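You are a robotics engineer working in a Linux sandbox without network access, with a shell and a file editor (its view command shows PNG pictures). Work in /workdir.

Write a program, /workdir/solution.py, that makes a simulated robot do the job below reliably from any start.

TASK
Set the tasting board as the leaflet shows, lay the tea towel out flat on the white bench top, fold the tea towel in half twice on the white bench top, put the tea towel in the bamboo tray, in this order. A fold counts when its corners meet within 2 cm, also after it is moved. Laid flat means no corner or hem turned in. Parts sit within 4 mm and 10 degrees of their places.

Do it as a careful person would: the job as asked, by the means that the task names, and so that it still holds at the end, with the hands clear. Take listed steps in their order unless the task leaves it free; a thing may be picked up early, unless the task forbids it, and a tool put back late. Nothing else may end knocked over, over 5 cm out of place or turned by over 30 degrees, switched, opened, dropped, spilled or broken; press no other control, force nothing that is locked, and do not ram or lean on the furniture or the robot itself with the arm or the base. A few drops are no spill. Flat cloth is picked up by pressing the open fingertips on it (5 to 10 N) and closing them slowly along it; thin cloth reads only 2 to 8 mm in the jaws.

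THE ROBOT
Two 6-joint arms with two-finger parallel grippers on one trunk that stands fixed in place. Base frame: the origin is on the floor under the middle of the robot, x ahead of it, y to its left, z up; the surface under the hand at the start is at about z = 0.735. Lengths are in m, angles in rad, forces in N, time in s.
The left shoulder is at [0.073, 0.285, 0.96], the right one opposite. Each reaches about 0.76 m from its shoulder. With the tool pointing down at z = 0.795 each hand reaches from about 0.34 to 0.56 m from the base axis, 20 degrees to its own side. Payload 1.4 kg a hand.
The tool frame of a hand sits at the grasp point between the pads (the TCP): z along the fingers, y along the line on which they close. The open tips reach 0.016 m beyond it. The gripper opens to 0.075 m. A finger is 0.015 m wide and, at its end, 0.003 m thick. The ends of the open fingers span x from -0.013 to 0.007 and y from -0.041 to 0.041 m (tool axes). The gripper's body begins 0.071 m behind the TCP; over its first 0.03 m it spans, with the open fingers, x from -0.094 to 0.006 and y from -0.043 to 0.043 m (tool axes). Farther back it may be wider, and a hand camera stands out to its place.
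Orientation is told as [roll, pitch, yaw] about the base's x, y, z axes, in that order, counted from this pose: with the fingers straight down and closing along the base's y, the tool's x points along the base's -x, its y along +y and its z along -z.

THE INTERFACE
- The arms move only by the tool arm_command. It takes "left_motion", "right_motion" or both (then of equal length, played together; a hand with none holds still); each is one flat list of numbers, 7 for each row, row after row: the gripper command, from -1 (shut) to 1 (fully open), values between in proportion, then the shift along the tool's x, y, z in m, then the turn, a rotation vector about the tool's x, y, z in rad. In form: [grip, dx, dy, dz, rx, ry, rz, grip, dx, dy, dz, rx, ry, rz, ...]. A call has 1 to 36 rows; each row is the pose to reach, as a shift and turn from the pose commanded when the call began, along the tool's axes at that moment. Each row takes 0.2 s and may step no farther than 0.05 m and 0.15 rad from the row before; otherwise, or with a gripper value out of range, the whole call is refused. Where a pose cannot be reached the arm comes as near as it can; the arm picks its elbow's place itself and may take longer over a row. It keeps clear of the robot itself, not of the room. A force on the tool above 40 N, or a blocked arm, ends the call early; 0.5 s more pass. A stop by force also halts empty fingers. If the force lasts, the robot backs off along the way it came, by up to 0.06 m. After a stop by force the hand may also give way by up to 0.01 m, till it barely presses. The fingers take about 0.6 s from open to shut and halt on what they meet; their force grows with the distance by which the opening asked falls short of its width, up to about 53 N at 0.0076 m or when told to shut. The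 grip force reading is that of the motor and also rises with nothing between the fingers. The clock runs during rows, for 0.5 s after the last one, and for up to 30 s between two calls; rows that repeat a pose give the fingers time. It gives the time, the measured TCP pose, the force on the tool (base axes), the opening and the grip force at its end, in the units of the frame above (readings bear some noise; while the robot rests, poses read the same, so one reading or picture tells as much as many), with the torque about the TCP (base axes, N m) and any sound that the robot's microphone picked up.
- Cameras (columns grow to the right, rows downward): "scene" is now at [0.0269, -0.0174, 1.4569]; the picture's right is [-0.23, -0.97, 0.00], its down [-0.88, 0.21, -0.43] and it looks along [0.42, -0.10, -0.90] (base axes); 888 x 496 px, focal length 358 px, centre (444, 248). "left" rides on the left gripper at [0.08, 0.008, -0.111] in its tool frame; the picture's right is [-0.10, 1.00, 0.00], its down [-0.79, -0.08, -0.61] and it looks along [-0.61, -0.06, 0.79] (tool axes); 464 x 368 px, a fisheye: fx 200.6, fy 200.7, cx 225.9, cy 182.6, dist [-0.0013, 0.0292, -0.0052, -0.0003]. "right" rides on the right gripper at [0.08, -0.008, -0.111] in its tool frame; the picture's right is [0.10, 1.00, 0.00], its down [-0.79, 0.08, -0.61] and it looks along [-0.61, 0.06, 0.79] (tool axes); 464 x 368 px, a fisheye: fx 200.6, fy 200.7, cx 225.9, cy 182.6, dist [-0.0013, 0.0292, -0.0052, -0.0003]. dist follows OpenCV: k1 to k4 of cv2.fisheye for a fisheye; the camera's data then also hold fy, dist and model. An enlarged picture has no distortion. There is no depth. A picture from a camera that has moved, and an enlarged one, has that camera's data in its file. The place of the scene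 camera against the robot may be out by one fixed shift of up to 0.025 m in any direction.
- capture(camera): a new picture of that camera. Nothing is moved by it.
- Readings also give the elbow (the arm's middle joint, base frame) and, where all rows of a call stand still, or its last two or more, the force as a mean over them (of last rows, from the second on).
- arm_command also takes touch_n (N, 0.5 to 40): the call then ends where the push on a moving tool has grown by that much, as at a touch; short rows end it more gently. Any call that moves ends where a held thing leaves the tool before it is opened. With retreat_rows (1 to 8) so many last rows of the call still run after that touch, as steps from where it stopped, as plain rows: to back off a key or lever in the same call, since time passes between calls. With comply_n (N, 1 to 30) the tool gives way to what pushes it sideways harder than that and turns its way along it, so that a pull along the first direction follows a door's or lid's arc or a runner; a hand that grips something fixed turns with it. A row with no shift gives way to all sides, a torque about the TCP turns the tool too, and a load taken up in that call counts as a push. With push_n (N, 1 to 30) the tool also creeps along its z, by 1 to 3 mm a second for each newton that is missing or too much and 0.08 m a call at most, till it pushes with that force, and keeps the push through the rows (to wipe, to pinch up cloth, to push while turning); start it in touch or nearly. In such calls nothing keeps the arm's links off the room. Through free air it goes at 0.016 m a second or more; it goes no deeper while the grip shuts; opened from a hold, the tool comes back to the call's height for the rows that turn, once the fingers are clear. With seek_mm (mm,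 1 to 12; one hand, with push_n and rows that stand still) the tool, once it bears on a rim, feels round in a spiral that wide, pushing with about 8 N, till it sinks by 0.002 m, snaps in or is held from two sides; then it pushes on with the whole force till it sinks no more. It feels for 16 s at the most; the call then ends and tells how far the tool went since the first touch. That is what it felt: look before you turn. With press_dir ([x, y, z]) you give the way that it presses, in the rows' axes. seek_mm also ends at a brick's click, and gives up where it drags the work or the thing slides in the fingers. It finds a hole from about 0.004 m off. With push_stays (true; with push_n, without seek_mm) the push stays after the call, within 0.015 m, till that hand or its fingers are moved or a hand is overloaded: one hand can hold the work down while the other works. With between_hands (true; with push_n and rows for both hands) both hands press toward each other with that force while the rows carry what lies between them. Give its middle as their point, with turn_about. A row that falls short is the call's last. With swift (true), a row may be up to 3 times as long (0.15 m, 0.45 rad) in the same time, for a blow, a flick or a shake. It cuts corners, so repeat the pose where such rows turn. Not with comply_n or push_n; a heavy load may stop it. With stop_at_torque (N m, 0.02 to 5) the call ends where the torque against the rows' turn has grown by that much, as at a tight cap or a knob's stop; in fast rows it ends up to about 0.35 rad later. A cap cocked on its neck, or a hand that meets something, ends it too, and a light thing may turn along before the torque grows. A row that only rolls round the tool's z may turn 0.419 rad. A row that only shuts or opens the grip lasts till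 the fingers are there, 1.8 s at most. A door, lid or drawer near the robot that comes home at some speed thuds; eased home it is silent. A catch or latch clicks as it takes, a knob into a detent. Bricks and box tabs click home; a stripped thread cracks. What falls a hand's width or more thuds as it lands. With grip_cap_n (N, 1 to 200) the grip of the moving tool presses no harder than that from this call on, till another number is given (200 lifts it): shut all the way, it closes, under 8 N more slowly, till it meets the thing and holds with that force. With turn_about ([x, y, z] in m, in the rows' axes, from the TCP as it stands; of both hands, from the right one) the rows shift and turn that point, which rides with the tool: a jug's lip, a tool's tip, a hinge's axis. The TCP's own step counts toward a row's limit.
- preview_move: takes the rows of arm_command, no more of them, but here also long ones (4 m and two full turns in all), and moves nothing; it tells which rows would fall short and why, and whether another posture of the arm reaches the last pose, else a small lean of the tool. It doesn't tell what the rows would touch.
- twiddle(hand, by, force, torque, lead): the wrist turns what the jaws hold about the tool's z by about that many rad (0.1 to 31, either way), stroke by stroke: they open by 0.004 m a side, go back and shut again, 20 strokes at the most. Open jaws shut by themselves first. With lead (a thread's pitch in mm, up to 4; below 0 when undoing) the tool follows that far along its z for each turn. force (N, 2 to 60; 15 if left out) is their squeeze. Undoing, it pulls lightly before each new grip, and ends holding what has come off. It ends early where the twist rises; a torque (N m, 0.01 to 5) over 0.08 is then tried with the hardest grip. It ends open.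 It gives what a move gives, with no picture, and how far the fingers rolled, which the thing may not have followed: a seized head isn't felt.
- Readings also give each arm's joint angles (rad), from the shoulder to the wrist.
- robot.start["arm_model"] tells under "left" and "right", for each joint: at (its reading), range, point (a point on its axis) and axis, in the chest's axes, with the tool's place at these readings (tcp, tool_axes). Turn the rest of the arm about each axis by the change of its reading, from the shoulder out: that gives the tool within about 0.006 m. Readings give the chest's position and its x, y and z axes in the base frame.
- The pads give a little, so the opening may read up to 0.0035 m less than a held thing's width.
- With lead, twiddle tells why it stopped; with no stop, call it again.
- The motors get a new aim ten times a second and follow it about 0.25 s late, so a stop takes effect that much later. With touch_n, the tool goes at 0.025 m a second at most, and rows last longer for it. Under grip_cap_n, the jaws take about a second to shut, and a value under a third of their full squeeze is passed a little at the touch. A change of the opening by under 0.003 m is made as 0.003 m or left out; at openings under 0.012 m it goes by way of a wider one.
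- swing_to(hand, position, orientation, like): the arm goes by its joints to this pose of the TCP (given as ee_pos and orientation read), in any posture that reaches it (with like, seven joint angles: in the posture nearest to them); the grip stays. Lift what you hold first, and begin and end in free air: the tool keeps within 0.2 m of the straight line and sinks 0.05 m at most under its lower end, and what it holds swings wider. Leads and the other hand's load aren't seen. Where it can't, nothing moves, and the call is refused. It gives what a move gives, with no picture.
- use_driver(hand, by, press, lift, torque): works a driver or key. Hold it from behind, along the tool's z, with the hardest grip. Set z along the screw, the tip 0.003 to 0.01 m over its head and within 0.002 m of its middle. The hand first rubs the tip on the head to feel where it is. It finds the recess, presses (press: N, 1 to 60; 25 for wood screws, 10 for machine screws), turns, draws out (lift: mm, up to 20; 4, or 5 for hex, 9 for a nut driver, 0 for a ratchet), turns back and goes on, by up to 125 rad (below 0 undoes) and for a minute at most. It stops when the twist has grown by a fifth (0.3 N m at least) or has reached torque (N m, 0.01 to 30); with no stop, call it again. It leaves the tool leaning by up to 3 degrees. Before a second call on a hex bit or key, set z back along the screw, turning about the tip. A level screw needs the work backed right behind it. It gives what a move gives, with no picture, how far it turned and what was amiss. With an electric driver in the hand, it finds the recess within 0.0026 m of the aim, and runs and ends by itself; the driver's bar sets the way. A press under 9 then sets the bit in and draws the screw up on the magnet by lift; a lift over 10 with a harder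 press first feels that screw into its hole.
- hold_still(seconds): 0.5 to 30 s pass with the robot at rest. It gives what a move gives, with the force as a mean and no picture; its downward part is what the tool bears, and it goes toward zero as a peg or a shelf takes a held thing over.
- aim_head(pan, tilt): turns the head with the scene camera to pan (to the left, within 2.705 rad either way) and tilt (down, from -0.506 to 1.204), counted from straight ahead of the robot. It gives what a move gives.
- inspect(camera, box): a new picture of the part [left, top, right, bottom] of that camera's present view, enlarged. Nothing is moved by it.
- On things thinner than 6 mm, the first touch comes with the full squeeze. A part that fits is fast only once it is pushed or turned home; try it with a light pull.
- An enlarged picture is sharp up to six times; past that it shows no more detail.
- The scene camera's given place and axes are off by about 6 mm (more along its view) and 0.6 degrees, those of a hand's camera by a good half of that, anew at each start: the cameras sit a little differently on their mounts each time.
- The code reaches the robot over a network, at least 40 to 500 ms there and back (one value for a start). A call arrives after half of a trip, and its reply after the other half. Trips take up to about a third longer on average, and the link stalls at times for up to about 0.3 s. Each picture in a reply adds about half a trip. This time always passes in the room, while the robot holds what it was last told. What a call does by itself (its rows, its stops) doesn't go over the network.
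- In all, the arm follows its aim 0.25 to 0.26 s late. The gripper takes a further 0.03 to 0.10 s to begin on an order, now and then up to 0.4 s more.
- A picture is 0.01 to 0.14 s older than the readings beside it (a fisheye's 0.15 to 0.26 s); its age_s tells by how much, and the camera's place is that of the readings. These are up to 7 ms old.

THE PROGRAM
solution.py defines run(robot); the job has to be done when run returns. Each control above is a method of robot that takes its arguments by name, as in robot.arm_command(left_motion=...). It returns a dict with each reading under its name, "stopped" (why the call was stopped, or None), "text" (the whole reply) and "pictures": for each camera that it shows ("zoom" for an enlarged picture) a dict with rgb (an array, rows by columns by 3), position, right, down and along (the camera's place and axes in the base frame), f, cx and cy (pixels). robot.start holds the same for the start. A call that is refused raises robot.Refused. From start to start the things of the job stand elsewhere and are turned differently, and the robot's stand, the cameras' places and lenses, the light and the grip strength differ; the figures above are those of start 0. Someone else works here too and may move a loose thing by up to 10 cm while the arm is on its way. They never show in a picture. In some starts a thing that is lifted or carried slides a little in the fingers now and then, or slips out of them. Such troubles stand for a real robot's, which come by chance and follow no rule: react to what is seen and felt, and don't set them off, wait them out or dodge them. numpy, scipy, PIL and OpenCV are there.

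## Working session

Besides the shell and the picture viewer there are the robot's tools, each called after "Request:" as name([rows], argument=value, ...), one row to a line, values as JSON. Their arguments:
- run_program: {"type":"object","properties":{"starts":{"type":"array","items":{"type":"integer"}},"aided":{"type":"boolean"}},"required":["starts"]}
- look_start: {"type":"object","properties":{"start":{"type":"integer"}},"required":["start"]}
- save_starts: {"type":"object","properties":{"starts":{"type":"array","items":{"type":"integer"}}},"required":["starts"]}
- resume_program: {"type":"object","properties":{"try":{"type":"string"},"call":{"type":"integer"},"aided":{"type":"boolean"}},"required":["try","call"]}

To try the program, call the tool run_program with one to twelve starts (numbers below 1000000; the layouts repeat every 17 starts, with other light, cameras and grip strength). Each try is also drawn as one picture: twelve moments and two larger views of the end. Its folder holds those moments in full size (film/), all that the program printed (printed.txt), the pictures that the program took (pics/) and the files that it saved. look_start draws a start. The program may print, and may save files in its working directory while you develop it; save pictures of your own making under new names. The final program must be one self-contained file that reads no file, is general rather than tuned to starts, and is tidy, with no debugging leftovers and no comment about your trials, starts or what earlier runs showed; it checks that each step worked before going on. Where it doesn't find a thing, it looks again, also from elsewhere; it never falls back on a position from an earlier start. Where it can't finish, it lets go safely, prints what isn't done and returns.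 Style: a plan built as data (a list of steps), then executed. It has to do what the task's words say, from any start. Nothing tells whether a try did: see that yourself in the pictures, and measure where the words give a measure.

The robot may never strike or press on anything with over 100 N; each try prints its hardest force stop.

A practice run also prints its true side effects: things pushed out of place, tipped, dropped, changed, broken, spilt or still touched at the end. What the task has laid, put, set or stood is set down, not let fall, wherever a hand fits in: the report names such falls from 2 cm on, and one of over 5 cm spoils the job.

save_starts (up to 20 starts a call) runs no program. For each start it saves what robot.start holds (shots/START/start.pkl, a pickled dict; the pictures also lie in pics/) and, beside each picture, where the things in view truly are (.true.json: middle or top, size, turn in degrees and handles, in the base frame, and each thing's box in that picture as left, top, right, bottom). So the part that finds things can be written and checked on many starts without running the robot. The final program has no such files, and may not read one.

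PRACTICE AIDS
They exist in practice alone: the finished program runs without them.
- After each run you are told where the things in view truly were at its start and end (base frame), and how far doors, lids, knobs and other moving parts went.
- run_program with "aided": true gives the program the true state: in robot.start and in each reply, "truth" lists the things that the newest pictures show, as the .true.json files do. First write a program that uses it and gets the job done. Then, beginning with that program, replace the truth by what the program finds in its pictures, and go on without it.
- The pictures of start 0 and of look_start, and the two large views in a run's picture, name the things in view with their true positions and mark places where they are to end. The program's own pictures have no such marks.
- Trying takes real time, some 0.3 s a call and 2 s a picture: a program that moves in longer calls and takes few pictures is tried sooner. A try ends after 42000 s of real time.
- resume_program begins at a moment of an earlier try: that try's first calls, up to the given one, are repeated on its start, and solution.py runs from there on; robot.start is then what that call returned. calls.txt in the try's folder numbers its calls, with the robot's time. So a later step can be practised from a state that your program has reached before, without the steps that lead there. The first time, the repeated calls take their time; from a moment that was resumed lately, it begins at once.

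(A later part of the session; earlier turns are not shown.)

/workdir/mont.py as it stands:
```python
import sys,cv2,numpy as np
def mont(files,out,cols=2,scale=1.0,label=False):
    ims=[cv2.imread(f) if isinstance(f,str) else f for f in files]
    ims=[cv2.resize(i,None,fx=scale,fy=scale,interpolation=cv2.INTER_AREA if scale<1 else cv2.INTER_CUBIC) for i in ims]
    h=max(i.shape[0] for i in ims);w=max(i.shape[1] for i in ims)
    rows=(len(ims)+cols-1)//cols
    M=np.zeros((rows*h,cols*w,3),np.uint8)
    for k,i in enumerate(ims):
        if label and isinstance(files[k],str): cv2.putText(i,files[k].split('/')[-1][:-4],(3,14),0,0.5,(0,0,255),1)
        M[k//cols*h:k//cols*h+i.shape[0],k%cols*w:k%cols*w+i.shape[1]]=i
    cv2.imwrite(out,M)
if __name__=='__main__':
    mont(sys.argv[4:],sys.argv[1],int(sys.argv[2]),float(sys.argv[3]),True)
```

```bash
cd /workdir; cat src/a_base.py src/c_view.py src/d_things.py
```

```text
"""Sets the tasting board, then spreads, folds and puts away the tea towel."""
import itertools
import math
import re
from collections import namedtuple

import cv2
import numpy as np
from scipy import ndimage
from scipy.spatial.transform import Rotation

# ---------------------------------------------------------------- geometry

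UP = np.array([0.0, 0.0, 1.0])
TOOL_DOWN = np.diag([-1.0, 1.0, -1.0])
BENCH_Z = 0.735


class Trouble(Exception):
    """A step can't go on as it is."""


class Pose(namedtuple("Pose", "p R")):
    """A place and axes; a @ b chains two poses, a(points) maps points."""

    def __matmul__(self, other):
        return Pose(self.p + self.R @ other.p, self.R @ other.R)

    def __call__(self, points):
        return np.asarray(points, float) @ self.R.T + self.p

    def inverse(self):
        return Pose(-self.R.T @ self.p, self.R.T)

    def shifted(self, by):
        return Pose(self.p + by, self.R)

    def at_height(self, z):
        return Pose(at(self.p, z), self.R)

    def toward(self, other, share):
        return Pose(self.p + share * (other.p - self.p), self.R @ rot(share * rotvec(self.R.T @ other.R)))

    @property
    def yaw(self):
        return bearing(self.R[:, 0])


def norm(v):
    return np.linalg.norm(v, axis=-1)


def unit(v):
    v = np.asarray(v, float)
    return v / np.maximum(norm(v), 1e-12)[..., None]


def at(xy, z):
    return np.array([xy[0], xy[1], z], float)


def lifted(xy, z):
    xy = np.asarray(xy, float)[..., :2]
    return np.concatenate([xy, np.broadcast_to(z, xy.shape[:-1])[..., None]], -1)


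def rot(v):
    return cv2.Rodrigues(np.asarray(v, float))[0]


def rotvec(R):
    return Rotation.from_matrix(R).as_rotvec()


def turn_between(a, b):
    """The smallest rotation that takes direction a to direction b."""
    axis = np.cross(a, b)
    return rot(unit(axis) * math.atan2(norm(axis), a @ b))


def wrap(angle):
    return (angle + np.pi) % (2 * np.pi) - np.pi


def heading(angle):
    return np.stack([np.cos(angle), np.sin(angle)], -1)


def bearing(v):
    return math.atan2(v[1], v[0])


def across(v):
    return np.array([-v[1], v[0]])


def upright(p, yaw=0.0):
    return Pose(np.asarray(p, float), rot(UP * yaw))


def tool_axes(yaw, lean=0.0, roll=0.0):
    """Fingers down, then leaning forward toward the heading yaw."""
    return rot(UP * yaw) @ rot([0, -lean, 0]) @ rot([roll, 0, 0]) @ TOOL_DOWN


def floats(values):
    return [float(v) for v in values]
# ---------------------------------------------------------------- pictures

class View:
    """A picture with its camera's data and white-balanced colour measures."""

    def __init__(self, picture, white=None):
        self.rgb = np.asarray(picture["rgb"], np.float32)
        axes = np.array([picture["right"], picture["down"], picture["along"]], float).T
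        self.pose = Pose(np.array(picture["position"], float), Rotation.from_matrix(axes).as_matrix())
        self.focal = np.array([picture["f"], picture.get("fy", picture["f"])])
        self.centre = np.array([picture["cx"], picture["cy"]]) - 0.5
        self.dist = picture.get("dist") if picture.get("model") == "fisheye" else None
        self.size = np.array(self.rgb.shape[1::-1])
        self.white = self.bench_colour() if white is None else white
        self.rgb /= self.white
        r, g, b = np.moveaxis(self.rgb, -1, 0)
        total = r + g + b + 0.08
        self.light = total / 3
        self.warm = (r - b) / total
        self.red = (r - g) / total
        self.green = (g - r) / total
        self.teal = ((g + b) / 2 - r) / total

    def bench_colour(self):
        """The colour of the bright, nearly grey part of the picture."""
        px = cv2.blur(self.rgb, (3, 3))[::3, ::3].reshape(-1, 3)
        top, low = px.max(1), px.min(1)
        px = px[(low > 0.74 * top) & (top > 90) & (top < 250)]
        if len(px) < 50:
            return np.full(3, 200.0, np.float32)
        total = px.sum(1)
        level = np.percentile(total, 70)
        bright = px[total >= np.percentile(total, 40)]
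        return (np.median(bright / bright.sum(1, keepdims=True), 0) * level).astype(np.float32)

    def project(self, points):
        c = (np.asarray(points, float) - self.pose.p) @ self.pose.R
        if self.dist is None:
            return self.centre + self.focal * c[..., :2] / np.maximum(c[..., 2:], 1e-3)
        r = np.maximum(norm(c[..., :2]), 1e-9)
        return self.centre + self.focal * c[..., :2] * (self.bend(np.arctan2(r, c[..., 2])) / r)[..., None]

    def bend(self, t):
        return t * (1 + sum(k * t ** (2 * i + 2) for i, k in enumerate(self.dist)))

    def rays(self, pixels):
        xy = (np.asarray(pixels, float) - self.centre) / self.focal
        if self.dist is not None:
            r = np.maximum(norm(xy), 1e-9)
            t = r
            for _ in range(6):
                t = t - (self.bend(t) - r) * 0.9
            return lifted(xy * (np.sin(t) / r)[..., None], np.cos(t)) @ self.pose.R.T
        return unit(lifted(xy, 1.0)) @ self.pose.R.T

    def on_level(self, pixels, z):
        d = self.rays(pixels)
        return self.pose.p + d * ((z - self.pose.p[2]) / np.minimum(d[..., 2:], -1e-3))

    def shows(self, pixels, margin=2):
        inside = np.all((pixels >= margin) & (pixels <= self.size - 1 - margin), -1)
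        if self.dist is not None:
            inside &= norm((pixels - self.centre) / self.focal) < 1.08
        return inside

    def box_round(self, points):
        uv = self.project(points)
        low = np.clip(uv.min(0), 0, self.size - 12)
        return floats([*low, *np.clip(uv.max(0), low + 10, self.size)])


def sample(image, pixels):
    """Bilinear values of an image at an array of pixel places."""
    uv = np.asarray(pixels, np.float32)
    flat = uv if uv.ndim == 3 else uv.reshape(1, -1, 2)
    values = cv2.remap(np.asarray(image, np.float32), flat, None, cv2.INTER_LINEAR, borderMode=cv2.BORDER_REPLICATE)
    return values.reshape(uv.shape[:-1] + image.shape[2:])


class Chart:
    """A square grid on a level plane, onto which pictures are drawn as seen from above."""

    def __init__(self, middle, half, cell, z=BENCH_Z):
        self.cell, self.z = cell, z
        self.origin = np.asarray(middle[:2], float) - half
        steps = np.arange(int(2 * half / cell) + 1)
        self.shape = (len(steps), len(steps))
        self.points = lifted(self.place(np.stack(np.meshgrid(steps, steps), -1)), z)

    def place(self, cells):
        return self.origin + self.cell * np.asarray(cells, float)

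    def cells(self, points):
        return (np.asarray(points, float)[..., :2] - self.origin) / self.cell

    def draw(self, view, image):
        uv = view.project(self.points)
        values = sample(image, uv)
        values[~view.shows(uv, 0)] = 0
        return values

    def read(self, image, points):
        return sample(image, self.cells(points))


def blobs(mask, least):
    """The connected parts of a mask with at least so many cells, the largest first."""
    count, labels, stats, _ = cv2.connectedComponentsWithStats(mask.astype(np.uint8), connectivity=4)
    order = sorted(range(1, count), key=lambda k: -stats[k, 4])
    return [labels == k for k in order if stats[k, 4] >= least]


def outline(mask):
    contours = cv2.findContours(mask.astype(np.uint8), cv2.RETR_EXTERNAL, cv2.CHAIN_APPROX_NONE)[0]
    return max(contours, key=cv2.contourArea)[:, 0].astype(float)


def disc(radius):
    return cv2.getStructuringElement(cv2.MORPH_ELLIPSE, (2 * int(radius) + 1,) * 2)


def opened(mask, radius):
    return cv2.morphologyEx(mask.astype(np.uint8), cv2.MORPH_OPEN, disc(radius)) > 0


def closed(mask, radius):
    return cv2.morphologyEx(mask.astype(np.uint8), cv2.MORPH_CLOSE, disc(radius)) > 0


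def grown(mask, radius):
    return cv2.dilate(mask.astype(np.uint8), disc(radius)) > 0


# A stretch of a thing's edges, in its own axes: points, their tangents, directions from inside to
# outside, the picture measure that falls across the edge, and the least fall that counts.
Edge = namedtuple("Edge", "points along outward measure fall")
Fit = namedtuple("Fit", "pose share")


def ring(radius, z, measure, fall, middle=(0.0, 0.0), count=48):
    angles = np.arange(count) * 2 * np.pi / count
    out = lifted(heading(angles), 0.0)
    return Edge(at(middle, z) + radius * out, np.cross(UP, out), out, measure, fall)


def find_edge(view, pose, edge, reach, hidden):
    """Looks across an edge for its place in the picture: (points, pixel normals, pixels, number in view)."""
    points = pose(edge.points)
    uv = view.project(points)
    tangent = view.project(points + 1e-4 * edge.along @ pose.R.T) - uv
    normal = unit(tangent[:, ::-1] * [1, -1])
    outward = view.project(points + 1e-4 * edge.outward @ pose.R.T) - uv
    normal *= np.where(np.sum(normal * outward, 1) < 0, -1, 1)[:, None]
    scale = view.focal[0] / norm(pose.p - view.pose.p)
    span = max(reach * scale, 2.0)
    pace = max(0.5, span / 24)
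    blur = max(0.8, span / 10, 0.00016 * scale) / pace
    pad = int(3 * blur) + 1
    offsets = np.arange(-int(span / pace) - pad, int(span / pace) + pad + 1) * pace
    lines = uv[:, None] + offsets[None, :, None] * normal[:, None]
    image = getattr(view, edge.measure.lstrip("-")) * (-1 if edge.measure[0] == "-" else 1)
    profile = sum(sample(image, lines + side * unit(tangent)[:, None]) for side in (-1.2, 0, 1.2)) / 3
    fall = -ndimage.gaussian_filter1d(profile, blur, axis=1, order=1) * blur * 2.5
    usable = view.shows(lines)
    if hidden is not None:
        usable &= sample(hidden, lines) < 0.01
    usable = ndimage.minimum_filter1d(usable, 2 * pad - 1, axis=1)
    peak = (fall >= np.roll(fall, 1, 1)) & (fall > np.roll(fall, -1, 1)) & usable & (np.abs(offsets) <= span)
    score = np.where(peak & (fall > edge.fall), fall * (1 - 0.5 * (offsets / span) ** 2), 0)
    rows = np.flatnonzero(score.max(1) > 0)
    k = score.argmax(1)[rows]
    before, best, after = fall[rows, k - 1], fall[rows, k], fall[rows, k + 1]
    offset = offsets[k] + pace * 0.5 * (before - after) / np.minimum(before - 2 * best + after, -1e-9)
    in_view = usable[:, len(offsets) // 2].sum()
    return edge.points[rows], normal[rows], uv[rows] + offset[:, None] * normal[rows], in_view


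def fit_pose(views, edges_of, guess, slack, reaches, hidden=None):
    """Moves a thing's pose till its edges lie on those in the pictures.

    slack: how far the guess may be out (shift along, then turn about the base's axes).
    reaches: how far to look for the edges in each round. share: the part of them that fitted."""
    slack = np.maximum(np.asarray(slack, float), 1e-7)
    hidden = hidden or [None] * len(views)
    x, share = np.zeros(6), 0.0

    def moved(x):
        return Pose(guess.p + x[:3], rot(x[3:]) @ guess.R)

    for reach in reaches:
        pose = moved(x)
        found = [(view, *find_edge(view, pose, edge, reach, mask))
                 for view, mask in zip(views, hidden) for edge in edges_of(pose.inverse()(view.pose.p), reach)]
        if sum(len(f[1]) for f in found) < 10:
            return Fit(pose, 0.0)

        def misses(x):
            pose = moved(x)
            return np.concatenate([np.sum((view.project(pose(points)) - pixels) * normals, 1)
                                   * norm(pose(points) - view.pose.p) / view.focal[0]
                                   for view, points, normals, pixels, _ in found])

        noise = max(0.00012, reach / 12)
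        for width in (4, 2, 1, 1):
            miss = misses(x)
            slope = np.stack([(misses(x + 1e-5 * e) - miss) / 1e-5 for e in np.eye(6)], 1)
            weight = 0.2 / (1 + (miss / (2 * width * noise)) ** 2) ** 2 / noise ** 2
            x = x - np.linalg.solve(slope.T @ (slope * weight[:, None]) + np.diag(slack ** -2),
                                    slope.T @ (weight * miss) + x / slack ** 2)
        close = max(0.0005, 0.7 * norm(guess.p - views[0].pose.p) / views[0].focal[0])
        share = np.sum(np.abs(misses(x)) < close) / max(sum(f[4] for f in found), 20)
    return Fit(moved(x), min(share, 1.0))
# ---------------------------------------------------------------- the things

# The board's own axes: origin in the middle of its top, the cup row on the -y side.
BOARD_HALF, BOARD_THICK = np.array([0.1, 0.075]), 0.016
BOARD_Z = BENCH_Z + BOARD_THICK
POT_SEAT = np.array([0.0, 0.036])
CUP_SEATS = np.array([[-0.0673, -0.0405], [0.0, -0.0405], [0.0673, -0.0405]])
POT_SEAT_RADIUS, CUP_SEAT_RADIUS = 0.0228, 0.0158
TRAY_HALF, TRAY_RIM_Z, TRAY_FLOOR_Z = 0.1075, BENCH_Z + 0.022, BENCH_Z + 0.004


def slab_edges(eye, half, thick, corner=0.006):
    """The outline of a wooden slab whose top is at its origin."""
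    edges = []
    for axis, sign in itertools.product((0, 1), (-1, 1)):
        out = sign * np.eye(3)[axis]
        along = np.cross(UP, out)
        foot = -thick if eye @ out > half[axis] else 0.0
        run = np.linspace(-1, 1, 30)[:, None] * (half[1 - axis] - corner)
        edges.append(Edge(out * half[axis] + run * along + UP * foot,
                          np.tile(along, (30, 1)), np.tile(out, (30, 1)), "warm", 0.03))
    return edges


def board_edges(eye, reach):
    edges = slab_edges(eye, BOARD_HALF, BOARD_THICK)
    if reach < 0.005:
        edges.append(ring(POT_SEAT_RADIUS, 0.0, "-light", 0.012, POT_SEAT))
        edges += [ring(CUP_SEAT_RADIUS, 0.0, "-light", 0.012, seat, 36) for seat in CUP_SEATS]
    return edges
```

```bash
cd /workdir; cat dev/k0.py dev/rig0.py dev/lib.py
```

```text
import math
import numpy as np
import cv2
from scipy import ndimage, optimize
from scipy.spatial.transform import Rotation

UP = np.array([0.0, 0.0, 1.0])
TOOL_DOWN = np.diag([-1.0, 1.0, -1.0])
def unit(v):
    v = np.asarray(v, float)
    return v / np.linalg.norm(v, axis=-1, keepdims=True)
def rot(v):
    return Rotation.from_rotvec(v).as_matrix()
def rotvec(R):
    return Rotation.from_matrix(R).as_rotvec()
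def wrap(a):
    return (a + np.pi) % (2 * np.pi) - np.pi
def tool_axes(yaw, lean=0.0, roll=0.0):
    return Rotation.from_euler("xyz", [roll, -lean, yaw]).as_matrix() @ TOOL_DOWN
def to_angles(R):
    return Rotation.from_matrix(R @ TOOL_DOWN).as_euler("xyz")
def from_angles(a):
    return Rotation.from_euler("xyz", a).as_matrix() @ TOOL_DOWN

SIDE = {"left": 1.0, "right": -1.0}
LOW = np.array([-2.583, -1.536, 0.035, -1.536, 0.035, -2.059])
HIGH = np.array([3.019, 2.059, 3.054, 1.536, 3.107, 2.059])
def ik(hand, p, R):
    s = SIDE[hand]
    w = p - 0.1664 * R[:, 2] - 0.044 * R[:, 0] - np.array([0.06, 0.3 * s, 0.96])
    az = math.atan2(w[1], w[0])
    out = np.array([math.cos(az), math.sin(az), 0.0]); n = np.array([-out[1], out[0], 0.0])
    z = R[:, 2]
    pitch = math.atan2(z @ out, z[2]) % (2*np.pi)
    r = w @ out - 0.074 * math.sin(pitch) - 0.02
    h = w[2] - 0.074 * math.cos(pitch)
    a, b = 0.264, math.hypot(0.06, 0.245)
    d = math.hypot(r, h)
    c = (d * d - a * a - b * b) / (2 * a * b)
    if abs(c) > 1: return None
    e = math.acos(c)
    q1 = math.atan2(r, h) - math.atan2(b * math.sin(e), a + b * math.cos(e))
    q2 = e + math.atan2(0.06, 0.245)
    q3 = wrap(pitch - q1 - q2)
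    q4 = math.acos(np.clip(-s * (z @ n), -1, 1))
    a5 = out * math.cos(pitch) - UP * math.sin(pitch)
    q5 = -s*math.atan2(np.cross(a5, R[:, 0]) @ z, a5 @ R[:, 0])
    return np.array([-s * az, q1, q2, q3, q4, q5])
def fk(hand, q, jac=False):
    s = SIDE[hand]
    pts = np.array([[0.06,0.3*s,0.92],[0.08,0.3*s,0.96],[0.08,0.3*s,1.224],[0.02,0.3*s,1.469],[0.02,0.3*s,1.543],[0.02,0.3*s,1.543],[0.064,0.1336*s,1.543]])
    ax = np.array([[0,0,-s],[0,1,0],[0,1,0],[0,1,0],[-s,0,0],[0,s,0]],float); ax[5]=[0,1,0]
    R = np.array([[1,0,0],[0,0,-s],[0,s,0]],float)
    for j in range(6):
        T = rot(ax[j]*q[j]); pts[j+1:] = (pts[j+1:]-pts[j])@T.T+pts[j]; ax[j+1:] = ax[j+1:]@T.T; R = T@R
    if jac: return np.vstack([np.cross(ax,pts[6]-pts[:6]).T, ax.T])
    return pts[6], R
from k0 import *
import pickle,time,re
np.set_printoptions(precision=4,suppress=True,linewidth=160)
def fl(v): return [float(x) for x in v]
class Rig:
    def __init__(s,robot):
        s.robot=robot; s.r=dict(robot.start); s.grip={h:float(np.clip(s.r[h+'_gripper_width']/0.0375-1,-1,1)) for h in SIDE}
        for h in SIDE:
            if s.r[h+'_finger_force']>5: s.grip[h]=-1.0
        s.cmd={h:s.pose(h) for h in SIDE}; s.n=0; s.log=[]; s.mlog=[]; s.t0=time.time()
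    def upd(s,r):
        s.r.update(r); return r
    def q(s,h): return np.delete(s.r[h+'_joint angles'],2)
    def pose(s,h): return np.array(s.r[h+'_ee_pos']),from_angles(s.r[h+'_orientation'])
    def note(s,h,kind):
        s.mlog.append(dict(h=h,kind=kind,cmd=s.cmd[h],pose=s.pose(h),q=s.q(h),F=s.r[h+'_contact_force'],M=s.r[h+'_moment'],w=s.r[h+'_gripper_width'],t=s.r['clock']))
    def swing(s,h,p,R):
        q=ik(h,np.array(p,float),R)
        kw={} if q is None else dict(like=fl(np.insert(q,2,0)))
        s.upd(s.robot.swing_to(hand=h,position=fl(p),orientation=fl(to_angles(R)),**kw)); s.cmd[h]=(np.array(p,float),R); s.note(h,'swing')
    def path(s,paths,grips=None,**kw):
        N=len(next(iter(paths.values())))
        for a in range(0,N,36):
            args={}
            for h,P in paths.items():
                p0,R0=s.cmd[h]
                args[h+'_motion']=fl(x for k,(p,R) in list(enumerate(P))[a:a+36] for x in ((grips[h][k] if grips else s.grip[h]),*(R0.T@(np.array(p)-p0)),*rotvec(R0.T@R)))
            r=s.upd(s.robot.arm_command(**args,**kw))
            extra=[l for l in r['text'].split('\n') if not re.match(r'(clock|left|right|chest|head)[_ :]',l) or 'short' in l]
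            if extra and not r['stopped']: print('   TEXT',extra)
            for h,P in paths.items():
                P=P[a:a+36]
                if r['stopped']:
                    m=re.search(r'row (\d+)',r['stopped']); k=min(int(m.group(1)),len(P))-1 if m else len(P)-1
                    pa=P[k-1][0] if k else s.cmd[h][0]; pb=P[k][0]; d=np.array(pb)-pa
                    t=(s.pose(h)[0]-pa)@d/max(d@d,1e-12)
                    s.cmd[h]=(pa+t*d,P[k][1])
                else: s.cmd[h]=(np.array(P[-1][0],float),P[-1][1])
                if grips: s.grip[h]=grips[h][min(N,a+36)-1]
                s.note(h,'stop' if r['stopped'] else 'go')
            if r['stopped']: break
        return r
    def go(s,targets,step=0.03,turn=0.12,hold=0,grip=None,rows=1,**kw):
        n=rows
        for h,(p,R) in targets.items():
            p0,R0=s.cmd[h]
            n=max(n,int(np.ceil(np.linalg.norm(np.array(p)-p0)/step)),int(np.ceil(np.linalg.norm(rotvec(R0.T@R))/turn)))
        paths={};grips={}
        T=[min(1,k/n) for k in range(1,n+hold+1)]
        for h,(p,R) in targets.items():
            p0,R0=s.cmd[h]; w=rotvec(R0.T@R)
            g0=s.grip[h]; g=g0 if grip is None else (grip[h] if isinstance(grip,dict) else grip)
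            paths[h]=[(p0+t*(np.array(p)-p0),R0@rot(w*t)) for t in T]; grips[h]=[g0+(g-g0)*t for t in T]
        return s.path(paths,grips,**kw)
    def show(s,h,tag=''):
        p,R=s.pose(h);pc,Rc=s.cmd[h]
        print(tag,h,'t',s.r['clock'],'real',int(time.time()-s.t0),'p',p,'lag',np.round((p-pc)*1e3,1),np.round(np.degrees(rotvec(R@Rc.T)),1),'F',s.r[h+'_contact_force'],'w',s.r[h+'_gripper_width'],s.r[h+'_finger_force'],(s.r['stopped'] or '')[:70])
    def cap(s,c):
        r=s.robot.capture(camera=c); s.truth=r.get('truth'); return s.keep(r['pictures'][c],c)
    def zoom(s,c,box):
        r=s.robot.inspect(camera=c,box=fl(box)); s.truth=r.get('truth'); return s.keep(r['pictures']['zoom'],c)
    def keep(s,p,c):
        s.log.append(dict(pic=p,cam=c,truth=s.truth,state={k:v for k,v in s.r.items() if k not in('pictures','text','truth','arm_model')})); return p
    def save(s): pickle.dump(s.log,open('log.pkl','wb')); pickle.dump(s.mlog,open('mlog.pkl','wb'))
    def thing(s,name): return [t for t in s.truth if t['name']==name]
def project(pic,P):
    d=np.asarray(P,float)-pic['position']; x,y,z=d@pic['right'],d@pic['down'],d@pic['along']
    if pic.get('model')=='fisheye':
        r=np.hypot(x,y)+1e-12; t=np.arctan2(r,z); k=pic['dist']; td=t*(1+k[0]*t**2+k[1]*t**4+k[2]*t**6+k[3]*t**8)
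        return np.stack([pic['cx']+pic['f']*td*x/r,pic['cy']+pic['fy']*td*y/r],-1)
    return np.stack([pic['cx']+pic['f']*x/z,pic['cy']+pic['f']*y/z],-1)
def box(pic,P,m,mz=None):
    mz=m if mz is None else mz
    P=np.asarray(P,float); uv=project(pic,P+np.array([[m,0,0],[-m,0,0],[0,m,0],[0,-m,0],[0,0,mz],[0,0,-mz]]))
    h,w=pic['rgb'].shape[:2]
    return [max(0,uv[:,0].min()),max(0,uv[:,1].min()),min(w,uv[:,0].max()),min(h,uv[:,1].max())]
def towel(g,tag=''):
    t=g.thing('tea towel')
    if not t: print(tag,'towel not seen'); return None
    t=t[0]; C=np.array(t['own_corners'])
    print(tag,'open',t.get('lies_open'),'top',t['top_z'],t['own_corners'],'sides',np.round(np.linalg.norm(C-np.roll(C,-1,0),axis=1),3)); return C
KP=np.array([80,80,80,10,10,10.])
def pressed(h,p,R,F):
    q=ik(h,p,R); J=fk(h,q,True); return fk(h,q+J[:3].T@np.array(F)/KP)
def pinch(g,spots,w=0.03,F=7,rows=2):
    """spots: hand -> (P, R)"""
    gr=w/0.0375-1
    g.go({h:(np.r_[P[:2],0.79],R) for h,(P,R) in spots.items()},grip=gr)
    g.go({h:(np.r_[P[:2],0.747],R) for h,(P,R) in spots.items()},step=0.015)
    for h in spots: g.show(h,'near')
    g.go({h:pressed(h,np.r_[P[:2],0.752],R,[0,0,-F]) for h,(P,R) in spots.items()},step=0.01)
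    for h in spots: g.show(h,'press')
    g.go({h:g.cmd[h] for h in spots},rows=rows,grip=-1)
    for h in spots: g.show(h,'shut')
    g.go({h:(np.r_[P[:2],0.80],R) for h,(P,R) in spots.items()})
    for h in spots: g.show(h,'up')
import glob as _g
for _f in sorted(_g.glob('/workdir/src/*.py')):
    exec(compile(open(_f).read(),_f,'exec'))
import pickle,sys,glob
sys.path.insert(0,'/workdir')
from mont import mont
np.set_printoptions(precision=4,suppress=True,linewidth=170)
def bgr(v): return np.clip(v.rgb[...,::-1]*200,0,255).astype(np.uint8).copy()
def dots(im,uv,c=(0,0,255),r=1):
    for p in np.asarray(uv).reshape(-1,2):
        if np.all(np.abs(p)<5000): cv2.circle(im,(int(round(p[0]*16)),int(round(p[1]*16))),int(r*16),c,-1,cv2.LINE_AA,4)
    return im
def tr(e,name): return [t for t in e['truth'] if t['name']==name and 'centre' in t]
```

View /workdir/start0/pics/000_scene.png

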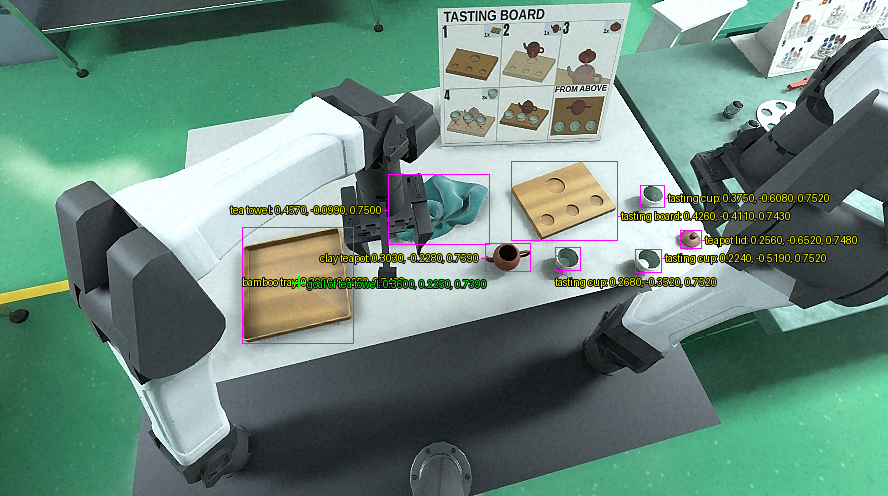

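```bash
cd /workdir; ls runs/004_start3 runs/004_start3/pics | head -80; ls runs/005_start9 runs/006_start9 runs/006_start9/pics; cat dev/collect1.py dev/t2.py; cat shots/0/pics/*scene*.true.json 2>/dev/null | head -c 3000; ls shots/0 shots/0/pics
```

```text
runs/004_start3:
calls.txt
film
film.png
log.pkl
pics
printed.txt
solution.py

runs/004_start3/pics:
000_left.json
000_left.png
000_right.json
000_right.png
000_scene.json
000_scene.png
029_scene.json
029_scene.png
031_right.json
031_right.png
032_zoom.json
032_zoom.png
036_zoom.json
036_zoom.png
038_zoom.json
038_zoom.png
042_left.json
042_left.png
043_zoom.json
043_zoom.png
044_zoom.json
044_zoom.png
053_scene.json
053_scene.png
055_right.json
055_right.png
056_zoom.json
056_zoom.png
060_zoom.json
060_zoom.png
063_zoom.json
063_zoom.png
067_left.json
067_left.png
068_zoom.json
068_zoom.png
069_zoom.json
069_zoom.png
077_scene.json
077_scene.png
079_right.json
079_right.png
080_zoom.json
080_zoom.png
084_zoom.json
084_zoom.png
087_zoom.json
087_zoom.png
091_left.json
091_left.png
092_zoom.json
092_zoom.png
093_zoom.json
093_zoom.png
runs/005_start9:
calls.txt
film
film.png
log.pkl
pics
printed.txt
solution.py

runs/006_start9:
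calls.txt
film
film.png
log.pkl
mlog.pkl
pics
printed.txt
solution.py

runs/006_start9/pics:
000_left.json
000_left.png
000_right.json
000_right.png
000_scene.json
000_scene.png
004_scene.json
004_scene.png
005_zoom.json
005_zoom.png
014_zoom.json
014_zoom.png
016_zoom.json
016_zoom.png
025_zoom.json
025_zoom.png
027_zoom.json
027_zoom.png
030_zoom.json
030_zoom.png
035_zoom.json
035_zoom.png
039_zoom.json
039_zoom.png
import sys; sys.path.insert(0,'/workdir/dev')
from rig0 import *
import io,contextlib
def run(robot):
    g=Rig(robot)
    with open('out.txt','w') as f, contextlib.redirect_stdout(f):
        try: main(g,robot)
        finally: g.save()
def main(g,robot):
    rng=np.random.default_rng(int(abs(g.r['left_ee_pos'][0])*1e4))
    g.upd(robot.aim_head(pan=0,tilt=1.05))
    g.swing('left',[0.06,0.56,0.97],tool_axes(1.5))
    g.swing('right',[0.06,-0.56,0.97],tool_axes(-1.5))
    p=g.cap('scene'); T=list(g.truth)
    for t in T:
        m={'tea towel':0.15,'tasting board':0.14,'bamboo tray':0.16,'clay teapot':0.06,'teapot lid':0.06,'tasting cup':0.06}.get(t['name'])
        if m and 'centre' in t:
            try: g.zoom('scene',box(p,t['centre'],m,0.02))
            except robot.Refused as e: print(e)
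    B=np.array([t for t in T if t['name']=='tasting board'][0]['centre'])
    h='right' if B[1]<0 else 'left'; S=np.array([0.06,0.3*SIDE[h],0]); d=B-S; az=np.arctan2(d[1],d[0])
    first=True
    for k in range(40):
        R=tool_axes(az+rng.uniform(-0.8,0.8),rng.uniform(0.05,0.6)); P=np.r_[B[:2]+rng.uniform(-0.05,0.05,2),rng.uniform(0.82,0.87)]
        q=ik(h,P,R)
        if q is None or q[2]<0.7 or (q>HIGH-0.05).any() or (q<LOW+0.05).any(): continue
        if first: g.swing(h,np.r_[0.75*P[:2]+0.25*S[:2],0.92],R); first=False
        g.go({h:(P,R)}); g.show(h)
        pic=g.cap(h); g.zoom(h,box(pic,B,0.12,0.01))
        for j in range(4):
            g.go({h:(g.cmd[h][0]+rng.normal(0,0.003,3),R)})
        if len(g.log)>16: break
from lib import *
from k0 import from_angles
ims=[]
for d in sorted(glob.glob('../runs/008_*')):
    L=pickle.load(open(d+'/log.pkl','rb'))
    if not L: continue
    for i,e in enumerate(L):
        if e['cam']=='scene' or e['pic'].get('model')!='fisheye': continue
        b=tr(e,'tasting board')[0]; h=e['cam']; v=View(e['pic']); z=View(L[i+1]['pic'])
        g=upright(at(b['centre'],0.751),np.radians(b['yaw']))
        tool=Pose(np.array(e['state'][h+'_ee_pos']),from_angles(e['state'][h+'_orientation']))
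        out=[]
        for vs in ([v],[z]):
            f=fit_pose(vs,board_edges,g,[.01,.01,.01,.08,.08,.08],[.02,.012,.006,.003,.002,.001],[(x.light<0.25).astype(np.float32) for x in vs])
            true=g@f.pose.inverse()@tool
            out.append(f"{np.round((true.p-tool.p)*1e3,1)} {np.round(np.degrees(tool.R.T@rotvec(true.R@tool.R.T)),1)} {f.share:.2f}")
            if len(ims)<8 and i%4==0:
                im=bgr(vs[0])
                for ed in board_edges(f.pose.inverse()(v.pose.p),0.001): dots(im,vs[0].project(f.pose(ed.points)))
                ims.append(im)
        print(d[-2:],h[0],np.round(e['state'][h+'_orientation'],1),' | '.join(out))
mont(ims,'../pics/a.png',4,1)
{"time_s": 0.0, "things": [{"name": "tasting board", "centre": [0.426, -0.411, 0.743], "size": [0.2, 0.15, 0.016], "yaw": -80.0, "tilt": 0, "foot_top_z": [0.735, 0.751], "box": [511, 161, 617, 240]}, {"name": "clay teapot", "centre": [0.303, -0.228, 0.759], "size": [0.104, 0.058, 0.048], "yaw": -94.0, "tilt": 0, "foot_top_z": [0.735, 0.783], "box": [485, 243, 530, 271]}, {"name": "teapot lid", "centre": [0.256, -0.652, 0.748], "size": [0.044, 0.044, 0.027], "yaw": 47.0, "tilt": 0, "foot_top_z": [0.735, 0.762], "box": [680, 230, 701, 248]}, {"name": "tasting cup", "centre": [0.224, -0.519, 0.752], "size": [0.05, 0.05, 0.035], "yaw": -142.0, "tilt": 0, "foot_top_z": [0.735, 0.77], "box": [635, 249, 661, 272]}, {"name": "tasting cup", "centre": [0.268, -0.352, 0.752], "size": [0.05, 0.05, 0.035], "yaw": -75.0, "tilt": 0, "foot_top_z": [0.735, 0.77], "box": [555, 247, 580, 270]}, {"name": "tasting cup", "centre": [0.375, -0.608, 0.752], "size": [0.05, 0.05, 0.035], "yaw": 158.0, "tilt": 0, "foot_top_z": [0.735, 0.77], "box": [640, 185, 664, 207]}, {"name": "tea towel", "centre": [0.457, -0.099,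 0.75], "corners": [[0.522, -0.215, 0.74], [0.465, 0.023, 0.736], [0.423, 0.022, 0.741], [0.473, -0.235, 0.746]], "top_z": 0.779, "own_corners": [[0.465, 0.023, 0.736], [0.414, -0.08, 0.736], [0.498, -0.199, 0.736], [0.527, -0.047, 0.736]], "lies_open": 0.32, "box": [388, 174, 489, 244]}, {"name": "white bench top", "top": [0.52, -0.11, 0.735], "size": [1.16, 0.68], "yaw": -90.0}, {"name": "bamboo tray", "top": [0.36, 0.225, 0.739], "size": [0.2, 0.2], "yaw": -90.0}, {"name": "bamboo tray", "centre": [0.36, 0.225, 0.746], "size": [0.215, 0.215, 0.022], "yaw": -90.0, "tilt": 0, "foot_top_z": [0.735, 0.757], "box": [242, 227, 353, 343]}]}shots/0:
pics
start.pkl

shots/0/pics:
000_left.json
000_left.png
000_left.true.json
000_right.json
000_right.png
000_right.true.json
000_scene.json
000_scene.png
000_scene.true.json
```

```bash
cd /workdir; P=runs/004_start3/pics; python3 mont.py pics/a.png 4 1 $P/031_right.png $P/032_zoom.png $P/036_zoom.png $P/038_zoom.png $P/055_right.png $P/056_zoom.png $P/060_zoom.png $P/063_zoom.png $P/079_right.png $P/080_zoom.png $P/084_zoom.png $P/087_zoom.png; python3 mont.py pics/b.png 3 1  $P/042_left.png $P/043_zoom.png $P/044_zoom.png $P/067_left.png $P/068_zoom.png $P/069_zoom.png $P/091_left.png $P/092_zoom.png $P/093_zoom.png; cat runs/004_start3/solution.py
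```

```text
import sys; sys.path.insert(0,'/workdir/dev')
from rig0 import *
import time
def run(robot):
    g=Rig(robot); h='right'
    g.swing('left',[0.42,0.06,0.88],tool_axes(-1.3,0.8))
    g.swing(h,[0.36,-0.35,0.90],tool_axes(0)); g.show(h,'swing')
    def prev(p,R):
        p0,R0=g.cmd[h]; p=np.array(p)
        rows=[1,*(R0.T@(p-p0)),*rotvec(R0.T@R)]
        return rows
    # plate probes
    for y in (-0.05,-0.3,-0.5):
      for lean in (0,0.4):
        for z in (0.76,0.80,0.84,0.88):
            rows=[]; xs=np.arange(0.40,0.08,-0.01)
            for x in xs: rows+=prev([x,y,z],tool_axes(0,lean))
            r=robot.preview_move(right_motion=[float(v) for v in rows]); print(y,lean,z,r['text'][:230])
    for name,k,zg,yaw in (('tasting cup',0,0.762,0),('teapot lid',0,0.760,0),('clay teapot',0,0.760,1.3)):
        g.cap('scene'); T=g.thing(name); T=min(T,key=lambda t:np.hypot(t['centre'][0]-0.34,t['centre'][1]+0.5)); P=np.array(T['centre'])
        R=tool_axes(yaw)
        g.go({h:(np.r_[P[:2],0.83],R)},grip=1); g.show(h,name)
        p=g.cap('right'); T=min(g.thing(name),key=lambda t:np.linalg.norm(np.array(t['centre'])-P)); P=np.array(T['centre'])
        g.zoom('right',box(p,P,0.06 if 'clay' in name else 0.04))
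        g.go({h:(np.r_[P[:2],0.81],R)})
        g.go({h:(np.r_[P[:2],zg-0.004],R)},step=0.01); g.show(h,name)
        g.zoom('right',[150,80,300,230])
        g.go({h:g.cmd[h]},grip=-1,hold=6,grip_cap_n=15); g.show(h,'shut')
        g.zoom('right',[150,80,300,230])
        g.go({h:(np.r_[P[:2],0.88],R)}); g.show(h,'up')
        Q=np.array([0.45,-0.10,0.88])
        g.go({h:(Q,tool_axes(0.3))}); g.show(h,'show')
        p=g.cap('left'); print(min(g.thing(name),key=lambda t:np.linalg.norm(np.array(t['centre'])-Q)))
        g.zoom('left',box(p,Q-0.005*UP,0.06 if 'clay' in name else 0.04))
        g.zoom('right',[150,80,300,230])
        g.go({h:(np.r_[P[:2],0.85],R)})
        g.go({h:(np.r_[P[:2],0.785],R)})
        g.go({h:(np.r_[P[:2],0.74],R)},step=0.005,touch_n=4); g.show(h,'down')
        g.go({h:g.cmd[h]},grip=1,rows=3); g.show(h,'open')
        g.go({h:(np.r_[P[:2],0.86],R)})
    g.save()
```

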